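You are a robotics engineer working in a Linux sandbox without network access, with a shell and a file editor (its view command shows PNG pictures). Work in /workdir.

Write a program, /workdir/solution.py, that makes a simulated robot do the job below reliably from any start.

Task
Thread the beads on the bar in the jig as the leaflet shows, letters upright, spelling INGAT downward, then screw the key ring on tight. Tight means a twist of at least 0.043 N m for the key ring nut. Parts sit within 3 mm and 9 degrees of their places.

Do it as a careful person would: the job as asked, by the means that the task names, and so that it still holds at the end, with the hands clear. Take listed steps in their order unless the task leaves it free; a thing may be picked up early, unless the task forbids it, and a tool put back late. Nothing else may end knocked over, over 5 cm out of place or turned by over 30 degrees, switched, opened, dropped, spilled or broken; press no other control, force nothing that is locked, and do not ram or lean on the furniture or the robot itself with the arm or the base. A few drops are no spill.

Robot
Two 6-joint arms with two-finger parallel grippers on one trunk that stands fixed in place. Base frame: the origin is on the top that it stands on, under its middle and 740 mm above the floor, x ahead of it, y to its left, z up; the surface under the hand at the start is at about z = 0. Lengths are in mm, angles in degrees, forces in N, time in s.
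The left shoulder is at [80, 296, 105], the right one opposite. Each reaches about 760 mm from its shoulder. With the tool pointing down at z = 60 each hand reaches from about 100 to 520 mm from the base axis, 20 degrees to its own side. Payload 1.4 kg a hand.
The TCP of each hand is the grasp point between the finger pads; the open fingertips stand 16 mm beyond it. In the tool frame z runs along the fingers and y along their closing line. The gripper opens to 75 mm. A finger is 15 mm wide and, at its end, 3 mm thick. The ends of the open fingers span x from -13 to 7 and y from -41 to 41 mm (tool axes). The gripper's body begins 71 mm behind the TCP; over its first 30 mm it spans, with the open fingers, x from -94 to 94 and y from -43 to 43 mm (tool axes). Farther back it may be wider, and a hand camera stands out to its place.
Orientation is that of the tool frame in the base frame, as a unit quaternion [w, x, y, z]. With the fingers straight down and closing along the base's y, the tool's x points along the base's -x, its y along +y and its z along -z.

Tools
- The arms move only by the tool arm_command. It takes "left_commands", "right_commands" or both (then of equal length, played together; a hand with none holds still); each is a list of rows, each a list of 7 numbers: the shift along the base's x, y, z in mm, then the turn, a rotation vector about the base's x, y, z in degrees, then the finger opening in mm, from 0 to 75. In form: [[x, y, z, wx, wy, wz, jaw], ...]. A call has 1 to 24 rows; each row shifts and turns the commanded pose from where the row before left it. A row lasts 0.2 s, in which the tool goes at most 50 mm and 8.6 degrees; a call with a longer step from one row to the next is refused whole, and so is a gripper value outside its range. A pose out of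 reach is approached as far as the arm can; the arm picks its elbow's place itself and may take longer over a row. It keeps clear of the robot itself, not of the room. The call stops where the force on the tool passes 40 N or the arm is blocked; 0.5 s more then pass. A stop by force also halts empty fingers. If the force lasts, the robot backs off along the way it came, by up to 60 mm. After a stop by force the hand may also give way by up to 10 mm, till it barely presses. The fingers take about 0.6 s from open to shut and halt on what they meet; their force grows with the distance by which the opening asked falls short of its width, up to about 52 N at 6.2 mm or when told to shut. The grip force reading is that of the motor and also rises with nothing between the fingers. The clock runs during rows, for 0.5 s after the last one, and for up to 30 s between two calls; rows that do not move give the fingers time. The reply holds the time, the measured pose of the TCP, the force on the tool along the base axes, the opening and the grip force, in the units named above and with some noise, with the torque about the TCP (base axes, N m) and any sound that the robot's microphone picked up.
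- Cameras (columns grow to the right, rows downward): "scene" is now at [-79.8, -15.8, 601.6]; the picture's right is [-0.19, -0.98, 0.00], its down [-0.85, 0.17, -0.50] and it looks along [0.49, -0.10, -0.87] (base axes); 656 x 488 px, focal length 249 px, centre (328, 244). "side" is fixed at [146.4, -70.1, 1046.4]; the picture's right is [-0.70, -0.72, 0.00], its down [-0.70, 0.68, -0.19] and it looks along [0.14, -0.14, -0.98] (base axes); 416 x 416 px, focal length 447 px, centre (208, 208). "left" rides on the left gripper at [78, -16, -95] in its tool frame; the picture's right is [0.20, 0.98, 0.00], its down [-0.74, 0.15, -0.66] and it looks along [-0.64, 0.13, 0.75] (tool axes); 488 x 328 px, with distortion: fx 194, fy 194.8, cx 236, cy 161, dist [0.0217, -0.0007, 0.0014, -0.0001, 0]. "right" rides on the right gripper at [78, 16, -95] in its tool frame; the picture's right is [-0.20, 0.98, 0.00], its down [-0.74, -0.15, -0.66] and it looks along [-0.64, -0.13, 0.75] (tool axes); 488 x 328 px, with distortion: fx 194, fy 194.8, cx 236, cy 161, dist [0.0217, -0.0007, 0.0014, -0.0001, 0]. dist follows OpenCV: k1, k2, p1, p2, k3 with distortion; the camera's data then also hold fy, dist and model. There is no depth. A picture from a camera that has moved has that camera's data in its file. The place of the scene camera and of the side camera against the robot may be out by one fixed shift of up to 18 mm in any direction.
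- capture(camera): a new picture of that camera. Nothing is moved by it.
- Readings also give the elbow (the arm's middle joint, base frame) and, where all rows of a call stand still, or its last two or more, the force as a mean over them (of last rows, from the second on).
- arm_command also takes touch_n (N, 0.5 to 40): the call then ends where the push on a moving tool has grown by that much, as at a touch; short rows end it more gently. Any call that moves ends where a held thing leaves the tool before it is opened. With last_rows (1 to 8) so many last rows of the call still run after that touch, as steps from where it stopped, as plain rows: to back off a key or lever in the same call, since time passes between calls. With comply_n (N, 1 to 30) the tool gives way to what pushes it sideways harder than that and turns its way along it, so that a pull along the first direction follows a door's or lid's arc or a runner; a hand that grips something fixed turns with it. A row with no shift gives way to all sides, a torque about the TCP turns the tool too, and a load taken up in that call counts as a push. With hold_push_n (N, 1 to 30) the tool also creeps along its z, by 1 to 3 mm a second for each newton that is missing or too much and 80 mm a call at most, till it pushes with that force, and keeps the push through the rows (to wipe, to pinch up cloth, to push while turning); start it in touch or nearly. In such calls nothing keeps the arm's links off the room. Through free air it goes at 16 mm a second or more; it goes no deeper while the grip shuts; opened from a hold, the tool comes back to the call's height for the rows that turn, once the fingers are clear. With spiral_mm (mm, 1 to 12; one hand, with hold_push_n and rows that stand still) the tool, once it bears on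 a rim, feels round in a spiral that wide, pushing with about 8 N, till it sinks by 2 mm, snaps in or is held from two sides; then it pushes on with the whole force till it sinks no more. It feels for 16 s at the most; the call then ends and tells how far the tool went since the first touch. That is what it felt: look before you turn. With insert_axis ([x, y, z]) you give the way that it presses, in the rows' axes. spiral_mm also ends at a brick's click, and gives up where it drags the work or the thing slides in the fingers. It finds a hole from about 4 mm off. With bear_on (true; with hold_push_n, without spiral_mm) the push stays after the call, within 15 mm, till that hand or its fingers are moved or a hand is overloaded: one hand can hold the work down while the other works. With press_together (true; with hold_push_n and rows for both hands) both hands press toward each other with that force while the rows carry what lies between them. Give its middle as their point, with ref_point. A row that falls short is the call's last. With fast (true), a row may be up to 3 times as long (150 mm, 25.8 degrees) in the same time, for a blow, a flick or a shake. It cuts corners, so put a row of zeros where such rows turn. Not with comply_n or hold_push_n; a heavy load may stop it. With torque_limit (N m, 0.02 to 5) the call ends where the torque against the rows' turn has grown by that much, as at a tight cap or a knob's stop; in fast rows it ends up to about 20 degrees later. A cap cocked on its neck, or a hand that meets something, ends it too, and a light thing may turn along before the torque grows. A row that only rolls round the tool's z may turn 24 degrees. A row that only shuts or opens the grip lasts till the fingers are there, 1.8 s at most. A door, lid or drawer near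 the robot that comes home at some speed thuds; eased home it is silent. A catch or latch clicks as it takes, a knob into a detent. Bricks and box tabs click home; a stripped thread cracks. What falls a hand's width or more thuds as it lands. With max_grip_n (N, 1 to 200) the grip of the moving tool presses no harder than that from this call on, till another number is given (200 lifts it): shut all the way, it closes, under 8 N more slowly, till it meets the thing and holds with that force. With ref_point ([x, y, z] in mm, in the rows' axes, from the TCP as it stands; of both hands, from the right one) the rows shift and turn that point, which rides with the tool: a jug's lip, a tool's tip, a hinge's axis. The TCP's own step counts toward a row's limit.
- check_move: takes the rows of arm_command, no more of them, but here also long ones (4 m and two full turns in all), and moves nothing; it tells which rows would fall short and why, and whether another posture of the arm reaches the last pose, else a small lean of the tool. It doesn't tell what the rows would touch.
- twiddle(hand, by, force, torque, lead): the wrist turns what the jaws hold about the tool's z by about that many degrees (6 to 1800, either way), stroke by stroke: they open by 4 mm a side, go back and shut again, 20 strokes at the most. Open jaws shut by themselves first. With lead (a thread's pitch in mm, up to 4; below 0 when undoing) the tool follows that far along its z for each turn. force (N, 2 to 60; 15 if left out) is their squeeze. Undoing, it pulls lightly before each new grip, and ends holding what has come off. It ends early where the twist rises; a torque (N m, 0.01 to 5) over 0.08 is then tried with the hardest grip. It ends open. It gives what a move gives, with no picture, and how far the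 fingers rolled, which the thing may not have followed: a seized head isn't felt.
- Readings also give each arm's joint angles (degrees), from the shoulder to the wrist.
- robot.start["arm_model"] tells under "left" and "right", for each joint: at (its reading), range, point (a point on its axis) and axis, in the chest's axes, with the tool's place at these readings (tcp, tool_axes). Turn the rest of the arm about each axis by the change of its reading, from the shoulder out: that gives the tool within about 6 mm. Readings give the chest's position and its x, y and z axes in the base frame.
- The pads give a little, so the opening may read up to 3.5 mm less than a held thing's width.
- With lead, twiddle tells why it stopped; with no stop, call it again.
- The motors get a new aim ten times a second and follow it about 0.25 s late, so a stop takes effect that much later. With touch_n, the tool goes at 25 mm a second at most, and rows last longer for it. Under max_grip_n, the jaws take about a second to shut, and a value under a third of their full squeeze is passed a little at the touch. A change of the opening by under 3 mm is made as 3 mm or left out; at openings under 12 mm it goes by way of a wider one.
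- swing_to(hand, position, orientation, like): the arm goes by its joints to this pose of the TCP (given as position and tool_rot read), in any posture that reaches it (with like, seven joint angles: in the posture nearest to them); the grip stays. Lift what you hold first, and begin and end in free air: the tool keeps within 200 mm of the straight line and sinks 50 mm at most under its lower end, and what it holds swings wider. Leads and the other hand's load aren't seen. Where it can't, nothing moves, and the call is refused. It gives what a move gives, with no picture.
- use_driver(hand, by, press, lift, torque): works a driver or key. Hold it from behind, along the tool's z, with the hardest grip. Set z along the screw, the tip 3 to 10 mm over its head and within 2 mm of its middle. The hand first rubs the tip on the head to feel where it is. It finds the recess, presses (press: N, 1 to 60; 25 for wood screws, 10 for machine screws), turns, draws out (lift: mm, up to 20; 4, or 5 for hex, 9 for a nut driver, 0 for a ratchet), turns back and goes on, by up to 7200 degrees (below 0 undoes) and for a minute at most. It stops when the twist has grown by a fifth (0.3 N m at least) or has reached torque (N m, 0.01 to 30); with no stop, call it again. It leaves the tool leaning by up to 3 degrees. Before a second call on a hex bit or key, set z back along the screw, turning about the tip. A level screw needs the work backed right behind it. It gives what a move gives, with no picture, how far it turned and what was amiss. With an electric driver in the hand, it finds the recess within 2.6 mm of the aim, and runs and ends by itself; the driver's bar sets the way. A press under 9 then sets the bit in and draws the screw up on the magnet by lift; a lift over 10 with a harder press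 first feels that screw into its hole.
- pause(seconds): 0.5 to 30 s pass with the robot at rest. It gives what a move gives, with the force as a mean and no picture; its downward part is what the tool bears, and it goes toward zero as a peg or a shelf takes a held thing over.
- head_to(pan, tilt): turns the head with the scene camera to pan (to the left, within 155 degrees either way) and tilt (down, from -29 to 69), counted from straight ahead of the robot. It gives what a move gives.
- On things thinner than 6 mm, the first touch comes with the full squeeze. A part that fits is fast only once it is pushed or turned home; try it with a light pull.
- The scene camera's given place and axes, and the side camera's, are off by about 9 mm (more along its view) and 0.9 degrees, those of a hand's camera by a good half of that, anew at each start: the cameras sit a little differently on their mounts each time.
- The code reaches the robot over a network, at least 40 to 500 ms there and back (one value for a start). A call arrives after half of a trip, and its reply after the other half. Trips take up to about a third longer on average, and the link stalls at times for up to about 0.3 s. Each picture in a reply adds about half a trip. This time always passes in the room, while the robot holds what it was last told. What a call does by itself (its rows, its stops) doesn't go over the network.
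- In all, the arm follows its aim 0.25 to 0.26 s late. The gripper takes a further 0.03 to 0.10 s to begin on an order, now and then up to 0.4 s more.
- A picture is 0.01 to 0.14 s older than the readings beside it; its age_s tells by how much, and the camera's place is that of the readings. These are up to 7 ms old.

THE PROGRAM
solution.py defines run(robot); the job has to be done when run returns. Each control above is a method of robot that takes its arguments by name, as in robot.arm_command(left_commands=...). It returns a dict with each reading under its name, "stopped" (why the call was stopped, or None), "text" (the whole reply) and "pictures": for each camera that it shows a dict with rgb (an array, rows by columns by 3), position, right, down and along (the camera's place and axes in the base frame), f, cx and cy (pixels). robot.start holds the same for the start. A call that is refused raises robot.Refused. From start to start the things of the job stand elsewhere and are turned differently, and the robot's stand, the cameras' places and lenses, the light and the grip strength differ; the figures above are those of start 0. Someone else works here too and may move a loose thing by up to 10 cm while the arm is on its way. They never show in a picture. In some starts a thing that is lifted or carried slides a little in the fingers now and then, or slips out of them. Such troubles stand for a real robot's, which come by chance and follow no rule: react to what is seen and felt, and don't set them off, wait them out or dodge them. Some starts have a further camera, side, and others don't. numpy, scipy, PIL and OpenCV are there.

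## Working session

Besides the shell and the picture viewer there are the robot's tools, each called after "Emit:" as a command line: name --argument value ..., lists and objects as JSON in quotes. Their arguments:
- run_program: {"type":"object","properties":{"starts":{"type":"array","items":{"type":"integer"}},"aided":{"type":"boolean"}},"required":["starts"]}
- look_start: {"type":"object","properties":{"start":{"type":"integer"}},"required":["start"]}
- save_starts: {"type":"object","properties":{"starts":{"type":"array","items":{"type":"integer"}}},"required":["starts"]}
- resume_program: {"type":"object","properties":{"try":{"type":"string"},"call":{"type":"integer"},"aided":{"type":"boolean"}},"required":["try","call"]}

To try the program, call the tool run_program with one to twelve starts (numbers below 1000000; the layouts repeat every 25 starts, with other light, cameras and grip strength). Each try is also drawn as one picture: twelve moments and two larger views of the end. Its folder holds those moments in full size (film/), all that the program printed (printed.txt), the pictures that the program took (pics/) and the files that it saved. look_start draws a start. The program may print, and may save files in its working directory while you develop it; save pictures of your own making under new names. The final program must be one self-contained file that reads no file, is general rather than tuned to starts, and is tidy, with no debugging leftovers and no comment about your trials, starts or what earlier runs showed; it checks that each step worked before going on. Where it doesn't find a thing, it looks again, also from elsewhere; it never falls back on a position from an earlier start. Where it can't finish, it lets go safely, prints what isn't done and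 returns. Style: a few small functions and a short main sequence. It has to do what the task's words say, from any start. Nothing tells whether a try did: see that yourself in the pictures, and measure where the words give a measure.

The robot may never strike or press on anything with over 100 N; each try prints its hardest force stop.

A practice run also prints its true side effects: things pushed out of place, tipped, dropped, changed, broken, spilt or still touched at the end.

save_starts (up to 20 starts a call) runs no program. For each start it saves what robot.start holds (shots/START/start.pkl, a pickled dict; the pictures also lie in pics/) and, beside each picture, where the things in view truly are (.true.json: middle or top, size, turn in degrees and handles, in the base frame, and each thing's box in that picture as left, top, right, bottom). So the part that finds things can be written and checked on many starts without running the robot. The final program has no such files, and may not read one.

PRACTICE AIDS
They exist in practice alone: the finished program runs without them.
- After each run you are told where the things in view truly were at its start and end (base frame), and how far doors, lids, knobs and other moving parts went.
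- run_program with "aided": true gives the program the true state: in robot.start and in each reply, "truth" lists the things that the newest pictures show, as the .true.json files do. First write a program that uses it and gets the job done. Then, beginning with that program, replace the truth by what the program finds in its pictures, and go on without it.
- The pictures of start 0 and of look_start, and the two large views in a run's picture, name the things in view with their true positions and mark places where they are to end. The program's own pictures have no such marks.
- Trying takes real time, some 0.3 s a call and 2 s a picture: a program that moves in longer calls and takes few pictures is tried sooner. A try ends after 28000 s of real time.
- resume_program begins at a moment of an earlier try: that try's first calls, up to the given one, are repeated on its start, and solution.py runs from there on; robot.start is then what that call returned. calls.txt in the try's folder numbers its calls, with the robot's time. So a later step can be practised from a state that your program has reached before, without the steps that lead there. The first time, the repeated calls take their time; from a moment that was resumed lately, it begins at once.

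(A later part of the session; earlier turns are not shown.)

View /workdir/tmp/m.png

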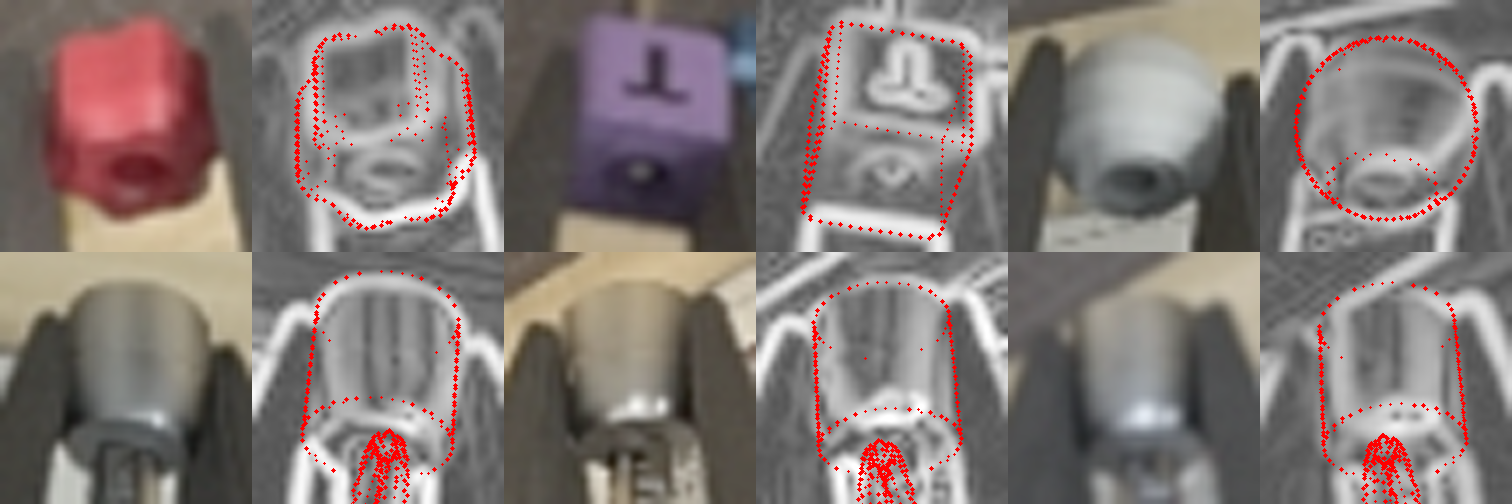

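```bash
cd /workdir && ls && wc -l src/*.py && cat src/00_head.py src/10_kin.py src/20_view.py src/30_arm.py
```

```text
a1.py
a2.py
a3.py
a4.py
a5.py
a6.py
an.py
b1.py
b2.py
b3.py
b4.py
b5.py
b6.py
b7.py
dev
ds.py
ds2.py
f1.py
f2.py
f3.py
g1.py
g2.py
g3.py
g4.py
g5.py
h1.py
h2.py
h3.py
k1.py
l1.py
lib.py
mk.sh
p1.py
p2.py
p3.py
p4.py
p5.py
p6.py
pics
runs
shots
solution.py
src
src_old1
src_old2
src_old3
start0
t1.py
t10.py
t11.py
t12.py
t13.py
t14.py
t15.py
t2.py
t3.py
t4.py
t5.py
t6.py
t7.py
t8.py
t9.py
tmp
tools.py
v1.py
v10.py
v11.py
v2.py
v3.py
v4.py
v5.py
v6.py
v7.py
v8.py
v9.py
  123 src/00_head.py
   60 src/10_kin.py
  237 src/20_view.py
  186 src/30_arm.py
  112 src/50_parts.py
  119 src/55_sight.py
  123 src/60_bench.py
   73 src/65_find.py
  107 src/70_plan.py
  131 src/80_handle.py
   34 src/85_screw.py
   15 src/90_main.py
 1320 total
"""Threads the charm's beads on the bar in the jig and screws the key ring on.

The grid on the bead board gives each hand picture its true pose. From such pictures the
arms are calibrated, and all places are kept in the board's frame (mm; z = 0 on the table,
y toward the leaflet). A pose is a 4 x 4 matrix.
"""
import itertools
from collections import namedtuple
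from contextlib import suppress

import cv2
import numpy as np
from numpy.linalg import inv, norm
from scipy.optimize import least_squares, minimize
from scipy.spatial.distance import cdist
from scipy.spatial.transform import Rotation

# From the bar's foot up, as on the leaflet: colour, shape and letter.
CHARM = [("red", "flower", ""), ("purple", "cube", "T"), ("blue", "cube", "A"), ("green", "cube", "G"),
         ("yellow", "cube", "N"), ("pink", "cube", "I"), ("white", "round", ""), ("steel", "nut", "")]
SPARES = [("orange", "cube", "S"), ("teal", "cube", "E")]

X, Y, Z = np.eye(3)
BOARD_HALF, BOARD_TOP = np.array([280.0, 115.0]), 8.0
JIG_HALF, JIG_TOP = np.array([35.0, 25.0]), 30.0
BAR, BAR_TOP = np.array([0.0, -20.0]), 142.0
FOOT_TOP, BEAD, KEY_RING_TOP = 35.0, 14.0, 178.0
CUSHION, WALL = np.array([220.0, -45.0]), 385.0
LEAFLET_HALF, LEAFLET_DEPTH, LEAFLET_BACK, LEAFLET_HEIGHT = 210.0, 135.0, 193.0, 265.0


class Trouble(Exception):
    """A step did not work out."""


# ---------------------------------------------------------------- geometry

def pose(rot=np.eye(3), at=(0, 0, 0)):
    rot, at = np.asarray(rot, float), np.asarray(at, float)
    out = np.zeros(np.broadcast_shapes(rot.shape[:-2], at.shape[:-1]) + (4, 4))
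    out[..., :3, :3], out[..., :3, 3], out[..., 3, 3] = rot, at, 1
    return out


def turn(vector):
    """The rotation matrices of rotation vectors in degrees."""
    vector = np.asarray(vector, float)
    rots = Rotation.from_rotvec(np.radians(vector.reshape(-1, 3))).as_matrix()
    return rots.reshape(vector.shape + (3,))


def spin(axis, degrees):
    return turn(np.multiply.outer(degrees, axis))


def turn_of(frames):
    """The rotation vectors of poses or rotation matrices, in degrees."""
    rots = Rotation.from_matrix(frames[..., :3, :3].reshape(-1, 3, 3))
    return rots.as_rotvec(degrees=True).reshape(frames.shape[:-2] + (3,))


def shifted(frames, by):
    return pose(frames[..., :3, :3], frames[..., :3, 3] + by)


def change(old, new):
    """Shift and turn from one pose to another, as in a row of arm_command."""
    return np.concatenate([(new - old)[..., :3, 3], turn_of(new @ inv(old))], -1)


def moved(frames, by):
    """Poses after such a change."""
    return pose(turn(by[..., 3:]) @ frames[..., :3, :3], frames[..., :3, 3] + by[..., :3])


def apply(frames, points):
    at = frames[..., :3, 3] if np.ndim(points) == 1 else frames[..., None, :3, 3]
    return np.asarray(points, float) @ frames[..., :3, :3].swapaxes(-1, -2) + at


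def span(low, high, step):
    return np.linspace(low, high, int(np.ceil(abs(high - low) / step)) + 1)


def lattice(*axes):
    return np.stack(np.meshgrid(*axes, indexing="ij"), -1).reshape(-1, len(axes)).astype(float)


def circle(radius, height, count=24):
    return spin(Z, np.arange(count) * 360 / count) @ [radius, 0, height]


def outline(half, step):
    """Points along a level rectangle's sides, and their outward normals."""
    points, normals = [], []
    for axis, sign in itertools.product((0, 1), (1, -1)):
        normal, along = sign * np.eye(3)[axis], np.eye(3)[1 - axis]
        for s in span(3 - half[1 - axis], half[1 - axis] - 3, step):
            points.append(normal * half[axis] + along * s)
            normals.append(normal)
    return np.array(points), np.array(normals)


def block(half, top):
    """The corners of a box that stands on the table."""
    return lattice([-1, 1], [-1, 1], [0, 1]) * [*half, top]


def box_gap(points, middle, half):
    beyond = abs(points - middle) - half
    return norm(np.maximum(beyond, 0), axis=-1) + np.minimum(beyond.max(-1), 0)


def pole_gap(points, place, radius, top):
    aside, above = norm(points[..., :2] - place, axis=-1) - radius, points[..., 2] - top
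    return np.hypot(np.maximum(aside, 0), np.maximum(above, 0)) + np.minimum(np.maximum(aside, above), 0)


def ground(places):
    inside = np.minimum(BOARD_HALF[0] - abs(places[..., 0]), BOARD_HALF[1] - abs(places[..., 1]))
    return BOARD_TOP * np.clip(inside - 0.5, 0, 1)


# ---------------------------------------------------------------- kinematics

UPPER_ARM, FOREARM, CROOK, WRIST_DROP = 264.0, 252.24, 13.76, 74.0
SHOULDER, WRIST = np.array([20.0, 0, 105]), np.array([-44.0, 0, -166.25])
DOWN = np.diag([-1.0, 1, -1])
LOW_STOP = np.array([-125.0, -45, 2, -88, -88, -118])
HIGH_STOP = np.array([125.0, 118, 175, 88, 88, 118])


def skeleton(q):
    """Shoulder, elbow, forearm's end and wrist in the frame of the arm's foot."""
    lean = np.radians(np.cumsum(q[..., 1:4], -1) - [0, CROOK, 0])
    links = np.stack([np.sin(lean), 0 * lean, np.cos(lean)], -1) * [[UPPER_ARM], [FOREARM], [WRIST_DROP]]
    points = SHOULDER + np.cumsum(np.concatenate([0 * links[..., :1, :], links], -2), -2)
    return points @ spin(Z, -q[..., 0])


def tool_of(q):
    """The tool's pose in the frame of the arm's foot."""
    rot = (spin(Z, q[..., 0]) @ spin(Y, q[..., 1:4].sum(-1) - 180) @ spin(X, -q[..., 4])
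           @ spin(Z, -q[..., 5]) @ DOWN)
    return pose(rot, skeleton(q)[..., 3, :] - rot @ WRIST)


def joints_of(tool):
    """The joint angles for poses of the tool; far beyond the stops if out of reach."""
    wrist = apply(tool, WRIST)
    pan = np.arctan2(wrist[..., 1], wrist[..., 0])
    rot = spin(Z, -np.degrees(pan)) @ tool[..., :3, :3] @ DOWN
    pitch = np.arctan2(rot[..., 0, 2], rot[..., 2, 2])
    out = norm(wrist[..., :2], axis=-1) - SHOULDER[0] + WRIST_DROP * np.sin(pitch)
    up = wrist[..., 2] - SHOULDER[2] + WRIST_DROP * np.cos(pitch)
    cosine = (out ** 2 + up ** 2 - UPPER_ARM ** 2 - FOREARM ** 2) / (2 * UPPER_ARM * FOREARM)
    bend = np.arccos(np.clip(cosine, -1, 1))
    lift = np.arctan2(out, up) - np.arctan2(FOREARM * np.sin(bend), UPPER_ARM + FOREARM * np.cos(bend))
    q = np.degrees(np.stack([pan, lift, bend, pitch - lift - bend + np.pi,
                             np.arcsin(np.clip(rot[..., 1, 2], -1, 1)),
                             np.arctan2(-rot[..., 1, 0], rot[..., 1, 1])], -1))
    return q + [0, 0, CROOK, -CROOK, 0, 0] - 999.0 * (cosine[..., None] > 0.98)


def leeway(q):
    """Degrees to the nearest stop, beyond what friction takes."""
    return np.minimum(q - LOW_STOP, HIGH_STOP - q).min(-1) - 1.5


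def loads(q):
    """How much the arm's weight bears on each joint, roughly from -1 to 1."""
    lean = np.radians(np.cumsum(q[..., 1:4], -1))
    sine, sideways, none = np.sin(lean), np.radians(q[..., 4]), 0 * q[..., 0]
    hand = sine[..., 2] * (1 + np.cos(sideways)) / 2
    return np.stack([none, (sine[..., 0] + sine[..., 1]) / 2, sine[..., 1] + 0.3 * hand - 1, hand,
                     -np.sin(sideways) * np.cos(lean[..., 2]), none], -1)


def friction(q):
    """By how many degrees each joint trails its aim."""
    return np.array([0.52, 0.2 + 1.7 * abs(loads(q)[1]), 0.95, 0.85, 0.95, 0.78])


# ---------------------------------------------------------------- pictures

class View:
    """A picture without distortion, and the pose of its camera."""

    def __init__(self, picture):
        self.lens = np.array([[picture["f"], 0, picture["cx"]],
                              [0, picture.get("fy", picture["f"]), picture["cy"]], [0, 0, 1.0]])
        rgb = picture["rgb"].astype(np.float32)
        if picture.get("dist") is not None:
            maps = cv2.initUndistortRectifyMap(self.lens, np.array(picture["dist"], float), None,
                                               self.lens, rgb.shape[1::-1], cv2.CV_32F)
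            rgb = cv2.remap(rgb, *maps, cv2.INTER_CUBIC, borderMode=cv2.BORDER_REPLICATE)
        self.rgb = np.clip(rgb, 0, 255)
        self.grey = np.log(self.rgb.mean(2) + 8)
        self.hidden = np.zeros(self.grey.shape, bool)
        axes = np.array([picture["right"], picture["down"], picture["along"]]).T
        self.pose = pose(Rotation.from_matrix(axes).as_matrix(), picture["position"])

    def pixels(self, points):
        seen = (np.asarray(points, float) - self.pose[:3, 3]) @ self.pose[:3, :3] @ self.lens.T
        return np.where(seen[..., 2:] > 5, seen[..., :2] / np.maximum(seen[..., 2:], 5), -9e3)

    def rays(self, pixels):
        """Directions in the camera's own axes."""
        pixels = np.asarray(pixels, float)
        return np.concatenate([pixels, np.ones_like(pixels[..., :1])], -1) @ inv(self.lens).T

    def on_level(self, pixels, height):
        way = self.rays(pixels) @ self.pose[:3, :3].T
        return self.pose[:3, 3] + way * (height - self.pose[2, 3]) / np.minimum(way[..., 2:], -1e-3)

    def hide(self, corners):
        self.hidden = self.hidden | self.covered(corners)

    def covered(self, corners):
        """The pixels that a convex body covers, as far as it lies before the camera."""
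        local = apply(inv(self.pose), corners)
        front, back = local[local[:, 2] > 10], local[local[:, 2] <= 10]
        share = (front[:, None, 2:] - 10) / (front[:, None, 2:] - back[:, 2:])
        local = np.vstack([front, (front[:, None] + share * (back - front[:, None])).reshape(-1, 3)])
        mask = np.zeros(self.grey.shape, np.uint8)
        if len(local):
            hull = cv2.convexHull(np.round(self.pixels(apply(self.pose, local)) * 8).astype(np.int32))
            cv2.fillConvexPoly(mask, hull, 1, shift=3)
        return mask > 0

    def sample(self, image, points):
        """The values of an image at points in space; NaN outside of the picture."""
        where = self.pixels(points).astype(np.float32)
        flat = np.resize(where.reshape(-1, 2), (-(-where.size // 2000), 1000, 2))
        values = cv2.remap(image, flat, None, cv2.INTER_LINEAR, borderValue=(np.nan,) * 4)
        return values.reshape(-1, *image.shape[2:])[:where.size // 2].reshape(
            where.shape[:-1] + image.shape[2:])


def board_match(view, frames):
    """How well the edges of board and jig show, for each of some poses of the board."""
    image = np.where(view.hidden, np.nan, view.grey)

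    def grey(points):
        return view.sample(image, apply(frames, points))

    edge, out = outline(BOARD_HALF, 5)
    around = np.fmax(grey(edge + 4 * out + BOARD_TOP * Z), grey(edge + 4 * out))
    score = np.nansum(np.clip(around - grey(edge - 4 * out + BOARD_TOP * Z), 0, 0.6), 1)
    edge, out = outline(JIG_HALF, 2.5)
    edge = edge + [*BAR, JIG_TOP]
    return score + np.nansum(np.clip(grey(edge - 4 * out) - grey(edge + 4 * out), 0, 0.6), 1)


def find_board(view):
    """The board's pose in the frame of the scene view, and how well it shows there."""
    step = 5.0
    xs, ys = span(-200, 900, step), span(-800, 800, step)
    top = view.sample(view.grey, lattice(xs, ys, [BOARD_TOP]).reshape(len(xs), len(ys), 3))
    middle = np.nanmean(np.nanpercentile(top, [15, 85]))
    bright = np.nan_to_num(np.clip((top - middle) / 0.3, -1, 1))
    cells = lattice(*[span(-340, 340, step)] * 2, [0])
    best = (-np.inf,)
    for yaw in range(0, 180, 3):
        gap = (np.abs(cells @ turn(Z * yaw))[:, :2] - BOARD_HALF).max(1)
        kernel = 1.0 * ((gap > 0) & (gap < 25)) - 0.4 * (gap < 0)
        match = cv2.filter2D(bright, -1, kernel.reshape(137, 137), borderType=cv2.BORDER_CONSTANT)
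        i, j = np.unravel_index(match.argmax(), match.shape)
        best = max(best, (match[i, j], xs[i], ys[j], yaw))
    _, x, y, yaw = best
    yaw += 180 * (turn(Z * yaw)[:2, 1] @ [x, y] < 0)
    found = np.array([x, y, 0, yaw])
    for reach in (12, 6, 3, 1.5):
        tries = found + lattice(*[np.linspace(-reach, reach, 5)] * 3, np.linspace(-1, 1, 5) * reach / 5)
        score = board_match(view, pose(spin(Z, tries[:, 3]), tries[:, :3]))
        found = tries[np.argsort(score)[-5:]].mean(0)
    return pose(turn(Z * found[3]), found[:3]), score.max()


def find_leaflet(view):
    """The pose of the middle of the leaflet's front edge; the view is in the board's frame."""
    blue = np.log(view.rgb[..., 2] + 8) - np.log(view.rgb[..., 0] + 8)
    up = np.array([0, LEAFLET_DEPTH, LEAFLET_HEIGHT])
    way = up / norm(up)
    foot = np.outer(span(-200, 200, 8), X)
    side = np.outer(span(0.05, 0.95, 0.03), up)
    edge = np.vstack([foot, foot + up, side + LEAFLET_HALF * X, side - LEAFLET_HALF * X])
    out = np.repeat([-way, way, X, -X], [len(foot), len(foot), len(side), len(side)], 0)

    def match(tries):
        rots = spin(Z, -tries[:, 2])
        inner, outer = ((edge + s * out) @ rots + (tries * [1, 1, 0])[:, None] for s in (-4, 4))
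        paper = view.sample(blue, inner) - view.sample(blue, outer)
        light = view.sample(view.grey, inner) - view.sample(view.grey, outer)
        return np.nansum(np.clip(paper, 0, 0.2) + np.clip(light, 0, 0.15), 1)

    tries = lattice(span(-200, 200, 8), span(125, 260, 5), span(-15, 15, 1.5))
    found = tries[np.concatenate([match(part) for part in np.array_split(tries, 20)]).argmax()]
    tries = found + lattice(span(-8, 8, 2), span(-5, 5, 1), span(-1.5, 1.5, 0.5))
    x, y, yaw = tries[np.argsort(match(tries))[-10:]].mean(0)
    return pose(turn(Z * yaw), (x, y, 0))


def grid_points(view):
    """Points on thin bright lines: their pixels, the lines' normals, strength and ground."""
    smooth = cv2.GaussianBlur(view.grey, (0, 0), 1.1)
    gx, gy, xx, yy, xy = (cv2.Sobel(smooth, -1, a, b, scale=(a + b) / 8)
                          for a, b in ((1, 0), (0, 1), (2, 0), (0, 2), (1, 1)))
    spread = np.hypot((xx - yy) / 2, xy)
    strength = spread - (xx + yy) / 2
    angle = np.arctan2(-2 * xy, yy - xx) / 2
    normal = np.dstack([np.cos(angle), np.sin(angle)])
    offset = (gx * normal[..., 0] + gy * normal[..., 1]) / np.maximum(strength, 1e-6)
    ground = cv2.medianBlur(view.grey, 5)
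    flat = cv2.morphologyEx(ground, cv2.MORPH_GRADIENT, np.ones((7, 7), np.uint8)) < 0.35
    good = flat & (abs(offset) < 0.55) & (strength > 0.005) & (spread > 0.3 * strength)
    good[:3] = good[view.hidden] = good[:, :3] = good[:, -3:] = False
    pixels = np.argwhere(good)[:, ::-1] + offset[good, None] * normal[good]
< truncated 31 characters >, strength[good], ground[good]


class GridFit:
    """Fits a view's pose to the board's 10 mm grid, from one patch outward."""
    ORIGIN = np.array([0.0, 5.0, BOARD_TOP])

    def __init__(self, view):
        pixels, normal, strength, ground = grid_points(view)
        self.start = shifted(view.pose, -self.ORIGIN)
        rays, places = view.rays(pixels), view.on_level(pixels, BOARD_TOP)
        across = np.c_[normal, -(normal * rays[:, :2]).sum(1)] @ view.pose[:3, :3].T
        slant = np.arctan2(abs(across[:, 1]), abs(across[:, 0])) - np.pi / 4
        depth = (places - view.pose[:3, 3]) @ view.pose[:3, 2]
        good = ((abs(places[:, :2]) < BOARD_HALF + 12).all(1) & (abs(slant) > 0.35)
                & (depth ** 2 < 3 * view.lens[0, 0] * self.start[2, 3]))
        if good.sum() < 200:
            raise Trouble("no grid in view")
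        good &= ground < np.percentile(ground[good], 30) + 0.5
        good &= strength >= np.sort(strength[good])[-3000:][0]
        self.rays, self.places = rays[good], (places[good] - self.ORIGIN)[:, :2]
        self.axis = (slant[good] > 0).astype(int)
        self.weight = np.minimum(strength[good] / np.percentile(strength[good], 75), 1) ** 2

    def step(self, camera, weight, scale, lines=None):
        way, index = self.rays @ camera[:3, :3].T, (np.arange(len(self.axis)), self.axis)
        reach = -way * camera[2, 3] / way[:, 2:]
        place = (reach + camera[:3, 3])[index]
        self.miss = (place + 5) % 10 - 5 if lines is None else place - lines
        slope = np.eye(3)[self.axis]
        slope[:, 2] = -way[index] / way[:, 2]
        jac = np.c_[slope, np.radians(np.cross(reach, slope))]
        weighted = jac.T * weight / (1 + (self.miss / scale) ** 2) ** 2
        self.firmness = weighted @ jac + np.diag([0.001] * 3 + [0.03] * 3)
        return moved(camera, -np.linalg.solve(self.firmness, weighted @ self.miss))

    def grow(self, seed):
        far = norm(self.places - seed, axis=1)
        lines, weight = np.zeros(len(far)), self.weight * (far < 30)
        for axis in (0, 1):
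            some = (self.axis == axis) & (far < 30)
            waves = lattice(*[np.linspace(-0.024, 0.024, 17)] * 2) + np.eye(2)[axis] / 10
            phases = waves @ (self.places[some] - seed).T
            sums = np.exp(2j * np.pi * phases) @ self.weight[some]
            count = phases[abs(sums).argmax()] - np.angle(sums[abs(sums).argmax()]) / 2 / np.pi
            lines[some] = 10 * (np.round(count) + np.round(seed[axis] / 10))
            weight[some] *= abs(count - np.round(count)) < 0.2
        camera = self.start
        for scale in (100, 100, 2):
            camera = self.step(camera, weight, scale, lines)
        for radius, scale in itertools.product((35, 45, 60, 80, 110, 150, 220, 600, 600), (1.5, 0.8)):
            camera = self.step(camera, self.weight * (far < radius), scale)
        hits = np.bincount(self.axis, self.weight * np.cos(self.miss * np.pi / 5), 2)
        return camera, (hits / (np.bincount(self.axis, self.weight, 2) + 10)).min()

    def solve(self):
        """The camera's pose, but for whole cells of the grid."""
        seeds = self.places[::max(1, len(self.places) // 60)]
        near = norm(self.places - seeds[:, None], axis=2) < 30
        rich = np.minimum(near @ (self.weight * self.axis), near @ (self.weight * (1 - self.axis)))
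        for _ in range(4):
            seed = seeds[rich.argmax()]
            rich[norm(seeds - seed, axis=1) < 30] = -1
            camera, score = self.grow(seed)
            if score > 0.75:
                cells = np.round((camera - self.start)[:2, 3] / 10)
                return shifted(camera, self.ORIGIN - [*cells * 10, 0])
        raise Trouble("the grid does not fit")


def fix_on_grid(view, doubt):
    """Sets the view's true pose, which lies about doubt mm from the present one.

    Gives the matrix that weighs an error of this pose, as a shift and a turn.
    """
    fit = GridFit(view)
    guess, view.pose = view.pose, fit.solve()
    shifts = 10 * lattice(*[span(-1, 1, 1 / (1 + doubt // 4))] * 2, [0]) * (1 + doubt // 4)
    score = board_match(view, pose(at=-shifts))
    score -= (norm(shifts + (view.pose - guess)[:3, 3] * [1, 1, 0], axis=1) / doubt) ** 2 / 2
    view.pose = shifted(view.pose, shifts[score.argmax()])
    miss = change(guess, view.pose)
    if score.max() - np.sort(score)[-2] < 3 or max(abs(miss[2]), 2 * norm(miss[3:])) > 4 * doubt:
        view.pose = guess
        raise Trouble("the grid leaves the camera's place in doubt")
    return np.linalg.cholesky(inv(inv(fit.firmness) + np.diag([0.4] * 3 + [0.13] * 3) ** 2)).T


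def find_fingertips(brightest):
    """The pixels of the open fingers' two tips, in the brightest of many grey pictures."""
    smooth = cv2.resize(brightest, None, fx=4, fy=4, interpolation=cv2.INTER_CUBIC)
    tips = []
    for left, right in ((150, 236), (236, 330)):
        patch = np.exp(smooth[400:800, 4 * left:4 * right])
        dark, bright = np.percentile(patch[-80:], 10), np.percentile(patch[:200], 20)
        labels = cv2.connectedComponents((patch < (dark + bright) / 2).astype(np.uint8))[1]
        rows, columns = np.nonzero(labels == np.bincount(labels[-1])[1:].argmax() + 1)
        end = rows < rows.min() + 8
        tips.append((np.array([columns[end].mean() + 4 * left, rows[end].mean() + 400]) - 1.5) / 4)
    return np.array(tips)


# ---------------------------------------------------------------- arms

FINGERTIPS = np.array([[5.7, -39.05, 16], [5.7, 39.05, 16]])
FINGER = np.array([[-6, 0, 17], [7, 0, 17], [7, 4, 17], [-6, 4, 17],
                   [-60, 0, -62], [14, 0, -62], [14, 34, -62], [-60, 34, -62.0]])
RAIL = lattice([-60, 16], [-75, 75], [-60, -85])
MIRROR = np.array([[1, 1, 1, 1], [1, -1, 1, 1]])
FINGER_BALLS = np.array([[3.5, 1, 12.5, 3.5], [-3, 1, 12.5, 3.5], [2, 2, 2, 6], [-10, 2, 2, 6],
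                         [1, 4, -13, 9], [-16, 4, -13, 9], [-1, 7, -33, 13], [-27, 7, -33, 13],
                         [-2, 17, -60, 18], [-30, 17, -58, 21], [-56, 16, -62, 18], [-80, 16, -68, 16]])
HAND_BALLS = np.array([[-24, 25, -82, 23], [-24, -25, -82, 23], [-66, 25, -86, 25], [-66, -25, -86, 25],
                       [-44, 0, -118, 33], [-44, 0, -166, 40], [0, 6, -116, 12], [25, 9, -115, 12],
                       [50, 12, -114, 12], [85, 16, -108, 21.0]])
LINK_SHARES = np.vstack([np.linspace(*np.eye(4)[i:i + 2], 6)[1:] for i in (0, 1)] + [[0, 0, 0.5, 0.5]])
USUAL_ERRORS = np.array([[0, 0, 0, 0, 0, 0], [0, 0, 0, 0, 0, 0], [0, 0.6, -0.6, 0.9, -0.6, 0], [0] * 6])
ROW_UNITS = np.repeat([0.1, 0.01], 3)
ERROR_SIZES = np.array([[20, 20, 10, 1, 1, 1], [0.5, 1, 1, 4, 1, 2], [0.5] * 6, [4, 4, 10, 0.5, 0.5, 0.5]])


class Arm:
    """One arm: its calibration, its camera, and moves that make up for the joints' friction."""

    def __init__(self, robot, side, board):
        self.robot, self.side = robot, side
        self.foot = pose(at=(60, 300 if side == "left" else -300, 0))
        self.stand = inv(board) @ self.foot
        self.command = None
        self.read(robot.start)
        self.jaw, self.extra = 75.0, np.zeros((2, 6))
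        self.eye = View(robot.start["pictures"][side])
        self.mount = inv(self.foot @ tool_of(self.q)) @ self.eye.pose
        self.errors, self.rest, self.fixes = USUAL_ERRORS, np.zeros(6), []
        self.brightest, self.tips, self.balance = self.eye.grey, None, 0
        self.load, self.held = None, None

    def read(self, reply):
        rot = Rotation.from_quat(np.roll(reply[self.side + "_tool_rot"], -1)).as_matrix()
        tool = inv(self.foot) @ pose(rot, reply[self.side + "_position"])
        self.q, self.opening = joints_of(tool), reply[self.side + "_opening"]
        self.stopped = reply.get("stopped") or "out of reach" in reply.get("text", "") and "out of reach"
        if self.stopped or self.command is None:
            self.command = tool

    def model(self, q, errors):
        """The true poses of the tool, and the camera's in the tool's frame."""
        stand, offset, sag, mount = errors
        return (moved(self.stand, stand) @ tool_of(q + offset + sag * loads(q)),
                self.mount @ moved(np.eye(4), mount))

    def tool(self, q=None):
        return moved(self.model(self.q if q is None else q, self.errors)[0], self.rest)

    def camera(self, tools):
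        return tools @ self.mount @ moved(np.eye(4), self.errors[3])

    def joints(self, tools):
        stand, offset, sag, _ = self.errors
        q = joints_of(inv(moved(self.stand, stand)) @ moved(tools, -self.rest))
        return q - offset - sag * loads(q - offset)

    def heading(self, places):
        """The direction from the arm's foot to places, in degrees."""
        way = np.asarray(places)[..., :2] - self.stand[:2, 3]
        return np.degrees(np.arctan2(way[..., 1], way[..., 0]))

    def margin(self):
        """The room to keep around the arm, which is less once it is calibrated."""
        return 18 if len(self.fixes) > 2 else 45

    def calibrate(self):
        """Fits the errors of stand, joints and camera mount to the fixed pictures."""
        q, cameras, weights = map(np.array, zip(*self.fixes[:15], *self.fixes[15:][-45:]))

        def misses(flat):
            tools, mount = self.model(q, flat.reshape(4, 6))
            tips = []
            if self.tips is not None:
                self.eye.pose = mount
                tips = (self.eye.pixels(FINGERTIPS) - self.tips).ravel()
            return np.r_[(weights @ change(tools @ mount, cameras)[..., None]).ravel(),
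                         np.repeat(tips, 8), (flat - USUAL_ERRORS.ravel()) / ERROR_SIZES.ravel()]

        self.errors = least_squares(misses, self.errors.ravel(), loss="soft_l1", f_scale=2,
                                    x_scale=ERROR_SIZES.ravel(), ftol=1e-3).x.reshape(4, 6)

    def look(self):
        """A picture by the hand's camera, in its true pose if the grid shows."""
        view = View(self.robot.capture(camera=self.side)["pictures"][self.side])
        view.pose = self.camera(np.eye(4))
        view.hide(RAIL)
        for sign in (1, -1):
            view.hide((FINGER + Y * self.opening / 2) * [1, sign, 1])
        if self.opening > 74:
            self.brightest = np.maximum(self.brightest, view.grey)
        view.pose = self.camera(self.tool())
        try:
            weight = fix_on_grid(view, max(2.0, 15 / (1 + len(self.fixes))))
        except Trouble:
            view.fixed = False
            return view
        if len(self.fixes) < 15 or abs(self.q - self.fixes[-1][0]).max() > 8:
            self.fixes.append((self.q, view.pose, weight))
            self.calibrate()
        tool, mount = self.model(self.q, self.errors)
        self.rest, view.fixed = change(tool, view.pose @ inv(mount)), True
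        return view

    def play(self, aims, step=30.0, **options):
        """Commands the tool through joint angles, by so many mm a row; tells whether it got through."""
        rows, last = [], joints_of(self.command)
        for aim in np.clip(aims, LOW_STOP + 0.5, HIGH_STOP - 0.5):
            rough = np.diff(tool_of(np.linspace(last, aim, 9))[:, :3, 3], axis=0)
            count = max(norm(rough, axis=1).max() * 8 / step, abs(aim - last).sum() / 8.4)
            for frame in tool_of(np.linspace(last, aim, int(count) + 2)[1:]):
                row = np.round(change(self.command, frame) / ROW_UNITS) * ROW_UNITS
                self.command = moved(self.command, row)
                rows.append(row.tolist() + [self.jaw])
            last = aim
        for first in range(0, len(rows), 24):
            self.read(self.robot.arm_command(**{self.side + "_commands": rows[first:first + 24]}, **options))
            if self.stopped:
                return False
        return True

    def send(self, path, step=30.0, **options):
        """Goes through joint angles. The aims lead by what friction takes, and relax at the end."""
        aims, here, ways = [], self.q, np.zeros(6)
        for q in path:
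            ways, here = np.where(abs(q - here) > 0.02, np.sign(q - here), ways), q
            aims.append(q + ways * (friction(q) + np.where(ways > 0, *self.extra)))
        if not self.play(aims + [aims[-1]] * 3 + [here], step, **options):
            return False
        short = np.clip(ways * (here - self.q), -0.5, 0.5)
        self.extra = np.clip(self.extra + 0.7 * short * [ways > 0, ways < 0], -0.5, 0.7)
        return True

    def settle(self, target, allowed, frame=np.eye(4), tries=12):
        """Brings a frame that rides on the tool to within the allowed shifts and turns of a pose.

        Every joint that moves lands a little at random, so each try moves as few as will do.
        """
        for _ in range(tries):
            here = self.tool() @ frame
            miss = change(here, target) / allowed
            if norm(miss) < 1:
                return True
            effect = change(here, self.tool(self.q + np.eye(6)) @ frame) / allowed
            choices = lattice(*[[0, 1]] * 6)[1:]
            effects = choices[..., None] * effect
            steps = np.linalg.solve(effects @ effects.swapaxes(1, 2) + 0.02 * np.eye(6),
                                    (effects @ miss)[..., None])[..., 0]
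            scatter = 0.09 * norm(effect, axis=1)
            cost = norm(steps @ effect - miss, axis=1) ** 2 + choices @ scatter ** 2
            if not self.send([self.q + steps[cost.argmin()]], step=12):
                break
        return norm(change(self.tool() @ frame, target) / allowed) < 1

    def glide(self, target, speed=8.0, **options):
        """Takes the tool in a straight line to a pose, by so many mm a row."""
        here = self.tool()
        way = change(here, target)
        count = int(max(norm(way[:3]) / speed, norm(way[3:]) / 6)) + 1
        path = self.joints(moved(here, np.outer(np.arange(1, count + 1) / count, way)))
        if leeway(path).min() < -4:
            raise Trouble("out of reach")
        return self.send(path, **options)

    def grip(self, jaw, force=15.0):
        """Sets the fingers' opening; gives the one that they reach."""
        self.jaw = float(jaw)
        self.read(self.robot.arm_command(**{self.side + "_commands": [[0.0] * 6 + [self.jaw]] * 2},
                                         max_grip_n=force))
        return self.opening

    def holds(self):
        return self.jaw == 0 and self.opening > 8

    def balls(self, q, jaw):
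        """Centres and radii of balls that cover the arm; the first four cover the fingertips."""
        fingers = np.repeat(FINGER_BALLS + [0, jaw / 2, 0, 0], 2, 0) * np.tile(MIRROR, (len(FINGER_BALLS), 1))
        hand = np.vstack([fingers, HAND_BALLS * MIRROR[int(self.side == "left")]])
        bones = apply(moved(self.stand, self.errors[0]), LINK_SHARES @ skeleton(q))
        return (np.concatenate([apply(self.tool(q), hand[:, :3]), bones], -2),
                np.r_[hand[:, 3], [45.0] * len(LINK_SHARES)])
```

```bash
cd /workdir && cat src/50_parts.py src/55_sight.py
```

```text
# ---------------------------------------------------------------- parts

HOLD = np.array([1.0, 0, 13])
RING_HEIGHT, RING_RADIUS = 20.3, 10.9
RING = circle(RING_RADIUS, 0) @ spin(X, 90) + RING_HEIGHT * Z


def facing(heading, pitch, at=(0, 0, 0)):
    """Poses of the tool that hold a thing at a place; with more pitch the camera is lower."""
    return pose(spin(Z, heading) @ spin(Y, np.negative(pitch)) @ DOWN, at) @ pose(at=-HOLD)


def outside(shape, points):
    """How far points lie outside of a shape."""
    x, y, z = points.T
    radius = np.hypot(x, y)
    if shape == "nut":
        ring = np.hypot(np.hypot(x, z - RING_HEIGHT) - RING_RADIUS, y) - 1.2
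        return np.minimum(np.maximum(radius - 6.8, abs(z) - 7), ring)
    side = {"cube": box_gap(points[:, :2], 0, 5.5) - 1.5, "round": np.hypot(radius, z) - 8.5,
            "flower": radius - 7.8 + 0.7 * np.cos(6 * np.arctan2(y, x))}[shape]
    edge = {"cube": 0.8, "round": 0.1, "flower": 2.5}[shape]
    return box_gap(np.c_[side + 7, z].clip([0, -99], 99), 0, 7 - edge) - edge


def skin(shape):
    """Points on a shape's surface, one to the square millimetre, their normals and curvatures."""
    points = lattice(span(-13, 13, 1), span(-9, 9, 1), span(-8, 34, 1))
    points = points[abs(outside(shape, points) + 0.01) < 0.5]
    normals = np.array([outside(shape, points + d) - outside(shape, points - d) for d in np.eye(3) / 10]).T
    normals /= norm(normals, axis=1, keepdims=True) + 1e-9
    points = points - normals * outside(shape, points)[:, None]
    bends = sum(outside(shape, points + d) + outside(shape, points - d) - 2 * outside(shape, points)
                for d in np.eye(3) / 2)
    return points, normals, np.clip(4 * bends, 0.001, 0.9)


def ink(letter, points, normals):
    """How dark a bead's surface is from its hole and letters, and how that stands out on its face."""
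    image = cv2.putText(np.zeros((200, 200), np.uint8), letter or ".", (60, 130), 0, 3.1, 255, 14)
    left, top, width, height = cv2.boundingRect(image)
    across = left + width / 2 + 10 * (normals[:, 0] * points[:, 1] - normals[:, 1] * points[:, 0])
    down = top + height / 2 - 10 * points[:, 2]
    letters = cv2.GaussianBlur(image, (0, 0), 4)[down.astype(int) % 200, across.astype(int) % 200] / 255
    radius = norm(points[:, :2], axis=1)
    ends = (abs(normals[:, 2]) > 0.8) & (radius < 5)
    sides = (abs(normals[:, :2]).max(1) > 0.99) & (np.sort(abs(points))[:, 1] < 5.5) & bool(letter)
    dark = ends * np.clip(3 - radius, 0, 1) + sides * letters
    return dark, dark - sum(face * dark[face].mean() for face in (ends, sides) if face.any())


class Part:
    """A bead or the nut. Its frame lies in the middle of its body, with z up along its hole."""

    def __init__(self, colour, shape, letter=""):
        self.colour, self.shape = colour, shape
        self.name = "key ring" if shape == "nut" else colour + " bead"
        self.points, self.normals, self.bends = skin(shape)
        self.dark, self.pattern = np.multiply(ink(letter, self.points, self.normals), shape != "nut")
        self.width = 17.0 if shape in ("flower", "round") else 14.0
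        self.reversible = shape != "nut" and letter in "HINOSXZ"
        step = {"cube": 90, "flower": 60, "round": 15, "nut": 180}[shape]
        ends = spin(X, [0, 180][:1 + self.reversible])
        self.alike = pose(spin(Z, np.arange(0, 360, step))[:, None] @ ends).reshape(-1, 4, 4)
        self.pose, self.sightings = None, []

    def balls(self):
        balls = np.array([[0, 0, 0, 10.0], [0, 0, RING_HEIGHT, 12]])[:1 + (self.shape == "nut")]
        return apply(self.pose, balls[:, :3]), balls[:, 3]

    def flips(self, poses):
        """The quarter turns from each pose to an upright one."""
        up = abs(poses[..., 2, 2]) if self.reversible else poses[..., 2, 2]
        return 1 * (up < (0.9 if self.shape == "round" else 0.7)) + (up < -0.7)

    def resting(self, poses):
        """The poses that the part falls into when let go, and by how many degrees it tips."""
        ups = poses[..., 2, :3]
        faces = np.sign(ups) * np.eye(3)[abs(ups).argmax(-1)]
        if self.shape != "cube":
            faces = np.where(abs(ups[..., 2:]) > 0.75, ups * Z, ups * [1, 1, 0])
        faces = (poses[..., :3, :3] @ faces[..., None])[..., 0]
        faces /= norm(faces, axis=-1, keepdims=True)
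        angles = np.degrees(np.arccos(np.clip(faces[..., 2], -1, 1)))
        axes = np.cross(faces, Z)
        tips = turn(axes * (angles / (norm(axes, axis=-1) + 1e-9))[..., None])
        return self.grounded(pose(tips @ poses[..., :3, :3], poses[..., :3, 3])), angles

    def grounded(self, poses):
        """The poses, moved up or down till the part touches the board or the table."""
        points = apply(poses, self.points[::3])
        return shifted(poses, np.multiply.outer((ground(points) - points[..., 2]).max(-1), Z))

    def put(self, found):
        """Takes a pose, flat if it nearly is, and among those that look alike near to the last."""
        rest, tipping = self.resting(found)
        if tipping < (20 if self.shape == "round" else 8):
            found = rest
        poses, last = found @ self.alike, np.eye(4) if self.pose is None else self.pose
        self.pose = poses[((poses * last)[:, :3, :3].sum((1, 2)) + 9 * (poses[:, 2, 2] > -0.7)).argmax()]

    def grasps(self, pitches):
        """Poses of the tool in the part's frame."""
        step = {"cube": 90, "flower": 30}.get(self.shape, 15)
        grasps = facing(*lattice(np.arange(0, 360, step), pitches).T)
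        if self.shape != "nut":
            return grasps
        grasps = shifted(grasps, -1.5 * Z * abs(grasps[:, :1, 1]))
        x, y, z = np.moveaxis(apply(inv(grasps), RING), -1, 0)
        return grasps[~((abs(y) > 5) & (z < 18) & (x < 8.5) & (x > 0.65 * z - 18)).any(1)]


# ---------------------------------------------------------------- parts in pictures

# Logarithms of red and of blue over green, less those of the board, as real and imaginary part.
TINTS = {"red": 0.84 + 0.15j, "purple": 0.09 + 0.45j, "blue": -0.39 + 0.31j, "green": -0.5 - 0.19j,
         "yellow": 0.06 - 0.82j, "pink": 0.37 + 0.19j, "orange": 0.34 - 0.5j, "teal": -0.83 + 0.06j}
CUBE_FACES = pose(turn([180 * X, 90 * X, -90 * X, 90 * Y, -90 * Y]))


def peaks(image, where, size):
    """How far the pixels of one region rise over all that is wider than size there."""
    image = cv2.GaussianBlur(image, (0, 0), 0.5)
    disc = cv2.getStructuringElement(cv2.MORPH_ELLIPSE, (size, size))
    lowest = cv2.erode(np.where(where, cv2.medianBlur(image, 5), 9), disc)
    return np.where(where, image - cv2.dilate(np.where(where, lowest, -9), disc), np.nan)


def likeness(view, part, far):
    """For each pixel, from -1 to 1, how much it looks like a part at this distance."""
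    if part.colour in TINTS:
        ratio = view.tint / TINTS[part.colour]
        like = np.clip(5 * (ratio.real - abs(ratio.imag) / 2 - 0.42), -1, view.colours == part.colour)
        return np.where(view.hidden, np.maximum(like, 0), like).astype(np.float32)
    size = int(13 * view.lens[0, 0] / far) * 2 + 1
    light = peaks(view.grey, view.board, size) / 0.14 - 2.3
    bluish = peaks(view.tint.imag - view.tint.real, view.table, size) / 0.04 - 2.5
    plain = 10 * (0.25 - abs(view.tint + 0.05))
    return np.nan_to_num(np.clip(np.minimum(np.fmax(light, bluish), plain), -1, 1)).astype(np.float32)


def sighting(view, part, place, held=False):
    """A view, with the images that poses of a part near a place are matched to."""
    level = np.nan_to_num(view.sample(view.grey, place + lattice(*[[-4, 0, 4]] * 3))).mean()
    like = likeness(view, part, norm(view.pose[:3, 3] - place)) * (not held or part.colour in TINTS)
    slopes = norm(np.gradient(cv2.GaussianBlur(view.rgb, (0, 0), 0.5), axis=(0, 1)), axis=(0, 3))
    return view, np.dstack([like, view.grey - level, np.log(0.5 + slopes / np.exp(level) / K[0])]).astype(np.float32)

K=[0.2,5,0.5,1.2]
def shown(part, poses, view):
    """How much each point of a part shows of its own colour, and how much of an edge."""
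    eyes = apply(inv(poses), view.pose[:3, 3])
    eyes /= norm(eyes, axis=1, keepdims=True)
    slant, ups = eyes @ part.normals.T, poses[:, 2, :3]
    areas = np.maximum(slant, 0)
    if part.shape == "nut":
        mirrored = 2 * slant * (ups @ part.normals.T) - (eyes * ups).sum(1, keepdims=True)
        areas *= np.clip(1 + 1.5 * mirrored, 0.2, 1)
    return areas, np.exp(-(slant / part.bends / np.where(slant < 0, K[2], K[3])) ** 2)


def match(part, poses, sighted):
    """The areas in square millimetres that bear out each pose, less those that speak against it."""
    view, images = sighted
    like, grey, edge = np.moveaxis(view.sample(images, apply(poses, part.points)), -1, 0)
    areas, edges = shown(part, poses, view)
    score = areas * (like * (1 - part.dark) - 4 * part.pattern * grey - 0.5 * part.dark) + K[1] * edges * edge
    return np.nansum(score, 1) * min(150 / norm(poses[0, :3, 3] - view.pose[:3, 3]), 1) ** 2


def support(part, found, sighted):
    """The share of a part's outline that a picture bears out, less the share that it denies."""
    view, images = sighted
    areas = shown(part, found[None], view)[0][0] * (1 - part.dark)
    return np.nansum(areas * view.sample(images, apply(found, part.points))[:, 0]) / areas.sum()


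def fit(part, place, sightings, dice):
    """The pose on the ground near a place that fits some pictures best."""
    def worth(tries):
        high = (tries[:, 2, 3] - 6.9) % BOARD_TOP
        strain = 6 * np.minimum(high, 2 * (BOARD_TOP - high))
        return sum(match(part, tries, sighted) - strain for sighted in sightings)

    rots = spin(Z, np.arange(0, 1080, 15))[:, None] @ spin(X, [0, 90])
    rots = np.vstack([rots.reshape(-1, 3, 3), Rotation.random(150, random_state=dice).as_matrix()])
    poses = pose(rots, place + dice.normal(0, 1.5, (len(rots), 3)))
    poses = part.grounded(poses if part.pose is None else np.vstack([poses, [part.pose]]))
    scores = worth(poses)
    for step in np.geomspace(2.5, 0.15, 10):
        if part.shape == "cube" and step < 1.5:
            poses = np.vstack([poses, poses[scores.argmax()] @ CUBE_FACES])
            scores = np.r_[scores, worth(poses[-len(CUBE_FACES):])]
        best = np.argsort(scores)[-int(1 + 8 * step):]
        poses, scores, count = poses[best], scores[best], len(best)
        steps = dice.normal(0, step, (160 // count, count, 6)) * [1, 1, 0, 6, 6, 6]
        tries = part.grounded(moved(poses, steps * (dice.random(steps.shape) < [0.7, 0.7, 0, 0.3, 0.3, 0.6])))
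        gains = np.vstack([scores, worth(tries.reshape(-1, 4, 4)).reshape(-1, count)])
        poses, scores = np.vstack([[poses], tries])[gains.argmax(0), range(count)], gains.max(0)
    return poses[scores.argmax()]


def aligned(part, expected, sighted, way, across):
    """The pose in which a part shows between the fingers, where it can slide one way and turn."""
    slides = lattice(span(-9, 9, 0.4), span(-1.6, 1.6, 0.4)) @ [way, across]
    rolls = lattice(span(-80, 80, 4), span(-30, 30, 10)) @ [across, np.cross(across, expected[:3, 2])]
    shift, roll = np.zeros(3), np.zeros(3)
    for _ in range(2):
        tries = shifted(pose(turn(roll) @ expected[:3, :3], expected[:3, 3]), slides)
        shift = slides[(match(part, tries, sighted) - 1.5 * norm(slides, axis=1)).argmax()]
        tries = pose(turn(rolls) @ expected[:3, :3], expected[:3, 3] + shift)
        roll = rolls[(match(part, tries, sighted) - 0.15 * norm(rolls, axis=1)).argmax()]
    return pose(turn(roll) @ expected[:3, :3], expected[:3, 3] + shift)


def blobs(view, part):
    """The likeliest places on the ground for a part in a view, each with a score."""
    xs, ys = span(-450, 450, 3), span(-300, 240, 3)
    places = lattice(xs, ys, [7])
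    places[:, 2] += ground(places)
    like = np.where(view.clutter, -1, likeness(view, part, max(100, 0.9 * view.pose[2, 3])))
    seen = np.nan_to_num(view.sample(like, places), nan=-1).reshape(len(xs), len(ys))
    way = view.pose[:3, 3] - places
    score = cv2.GaussianBlur(seen, (0, 0), 1.4).ravel() + 0.5 * way[:, 2] / norm(way, axis=1) - norm(way, axis=1) / 800
    found = []
    while len(found) < 3 and score.max() > 0:
        found.append((score.max(), places[score.argmax()], view))
        score[norm(places - found[-1][1], axis=1) < 25] = -1
    return found
```

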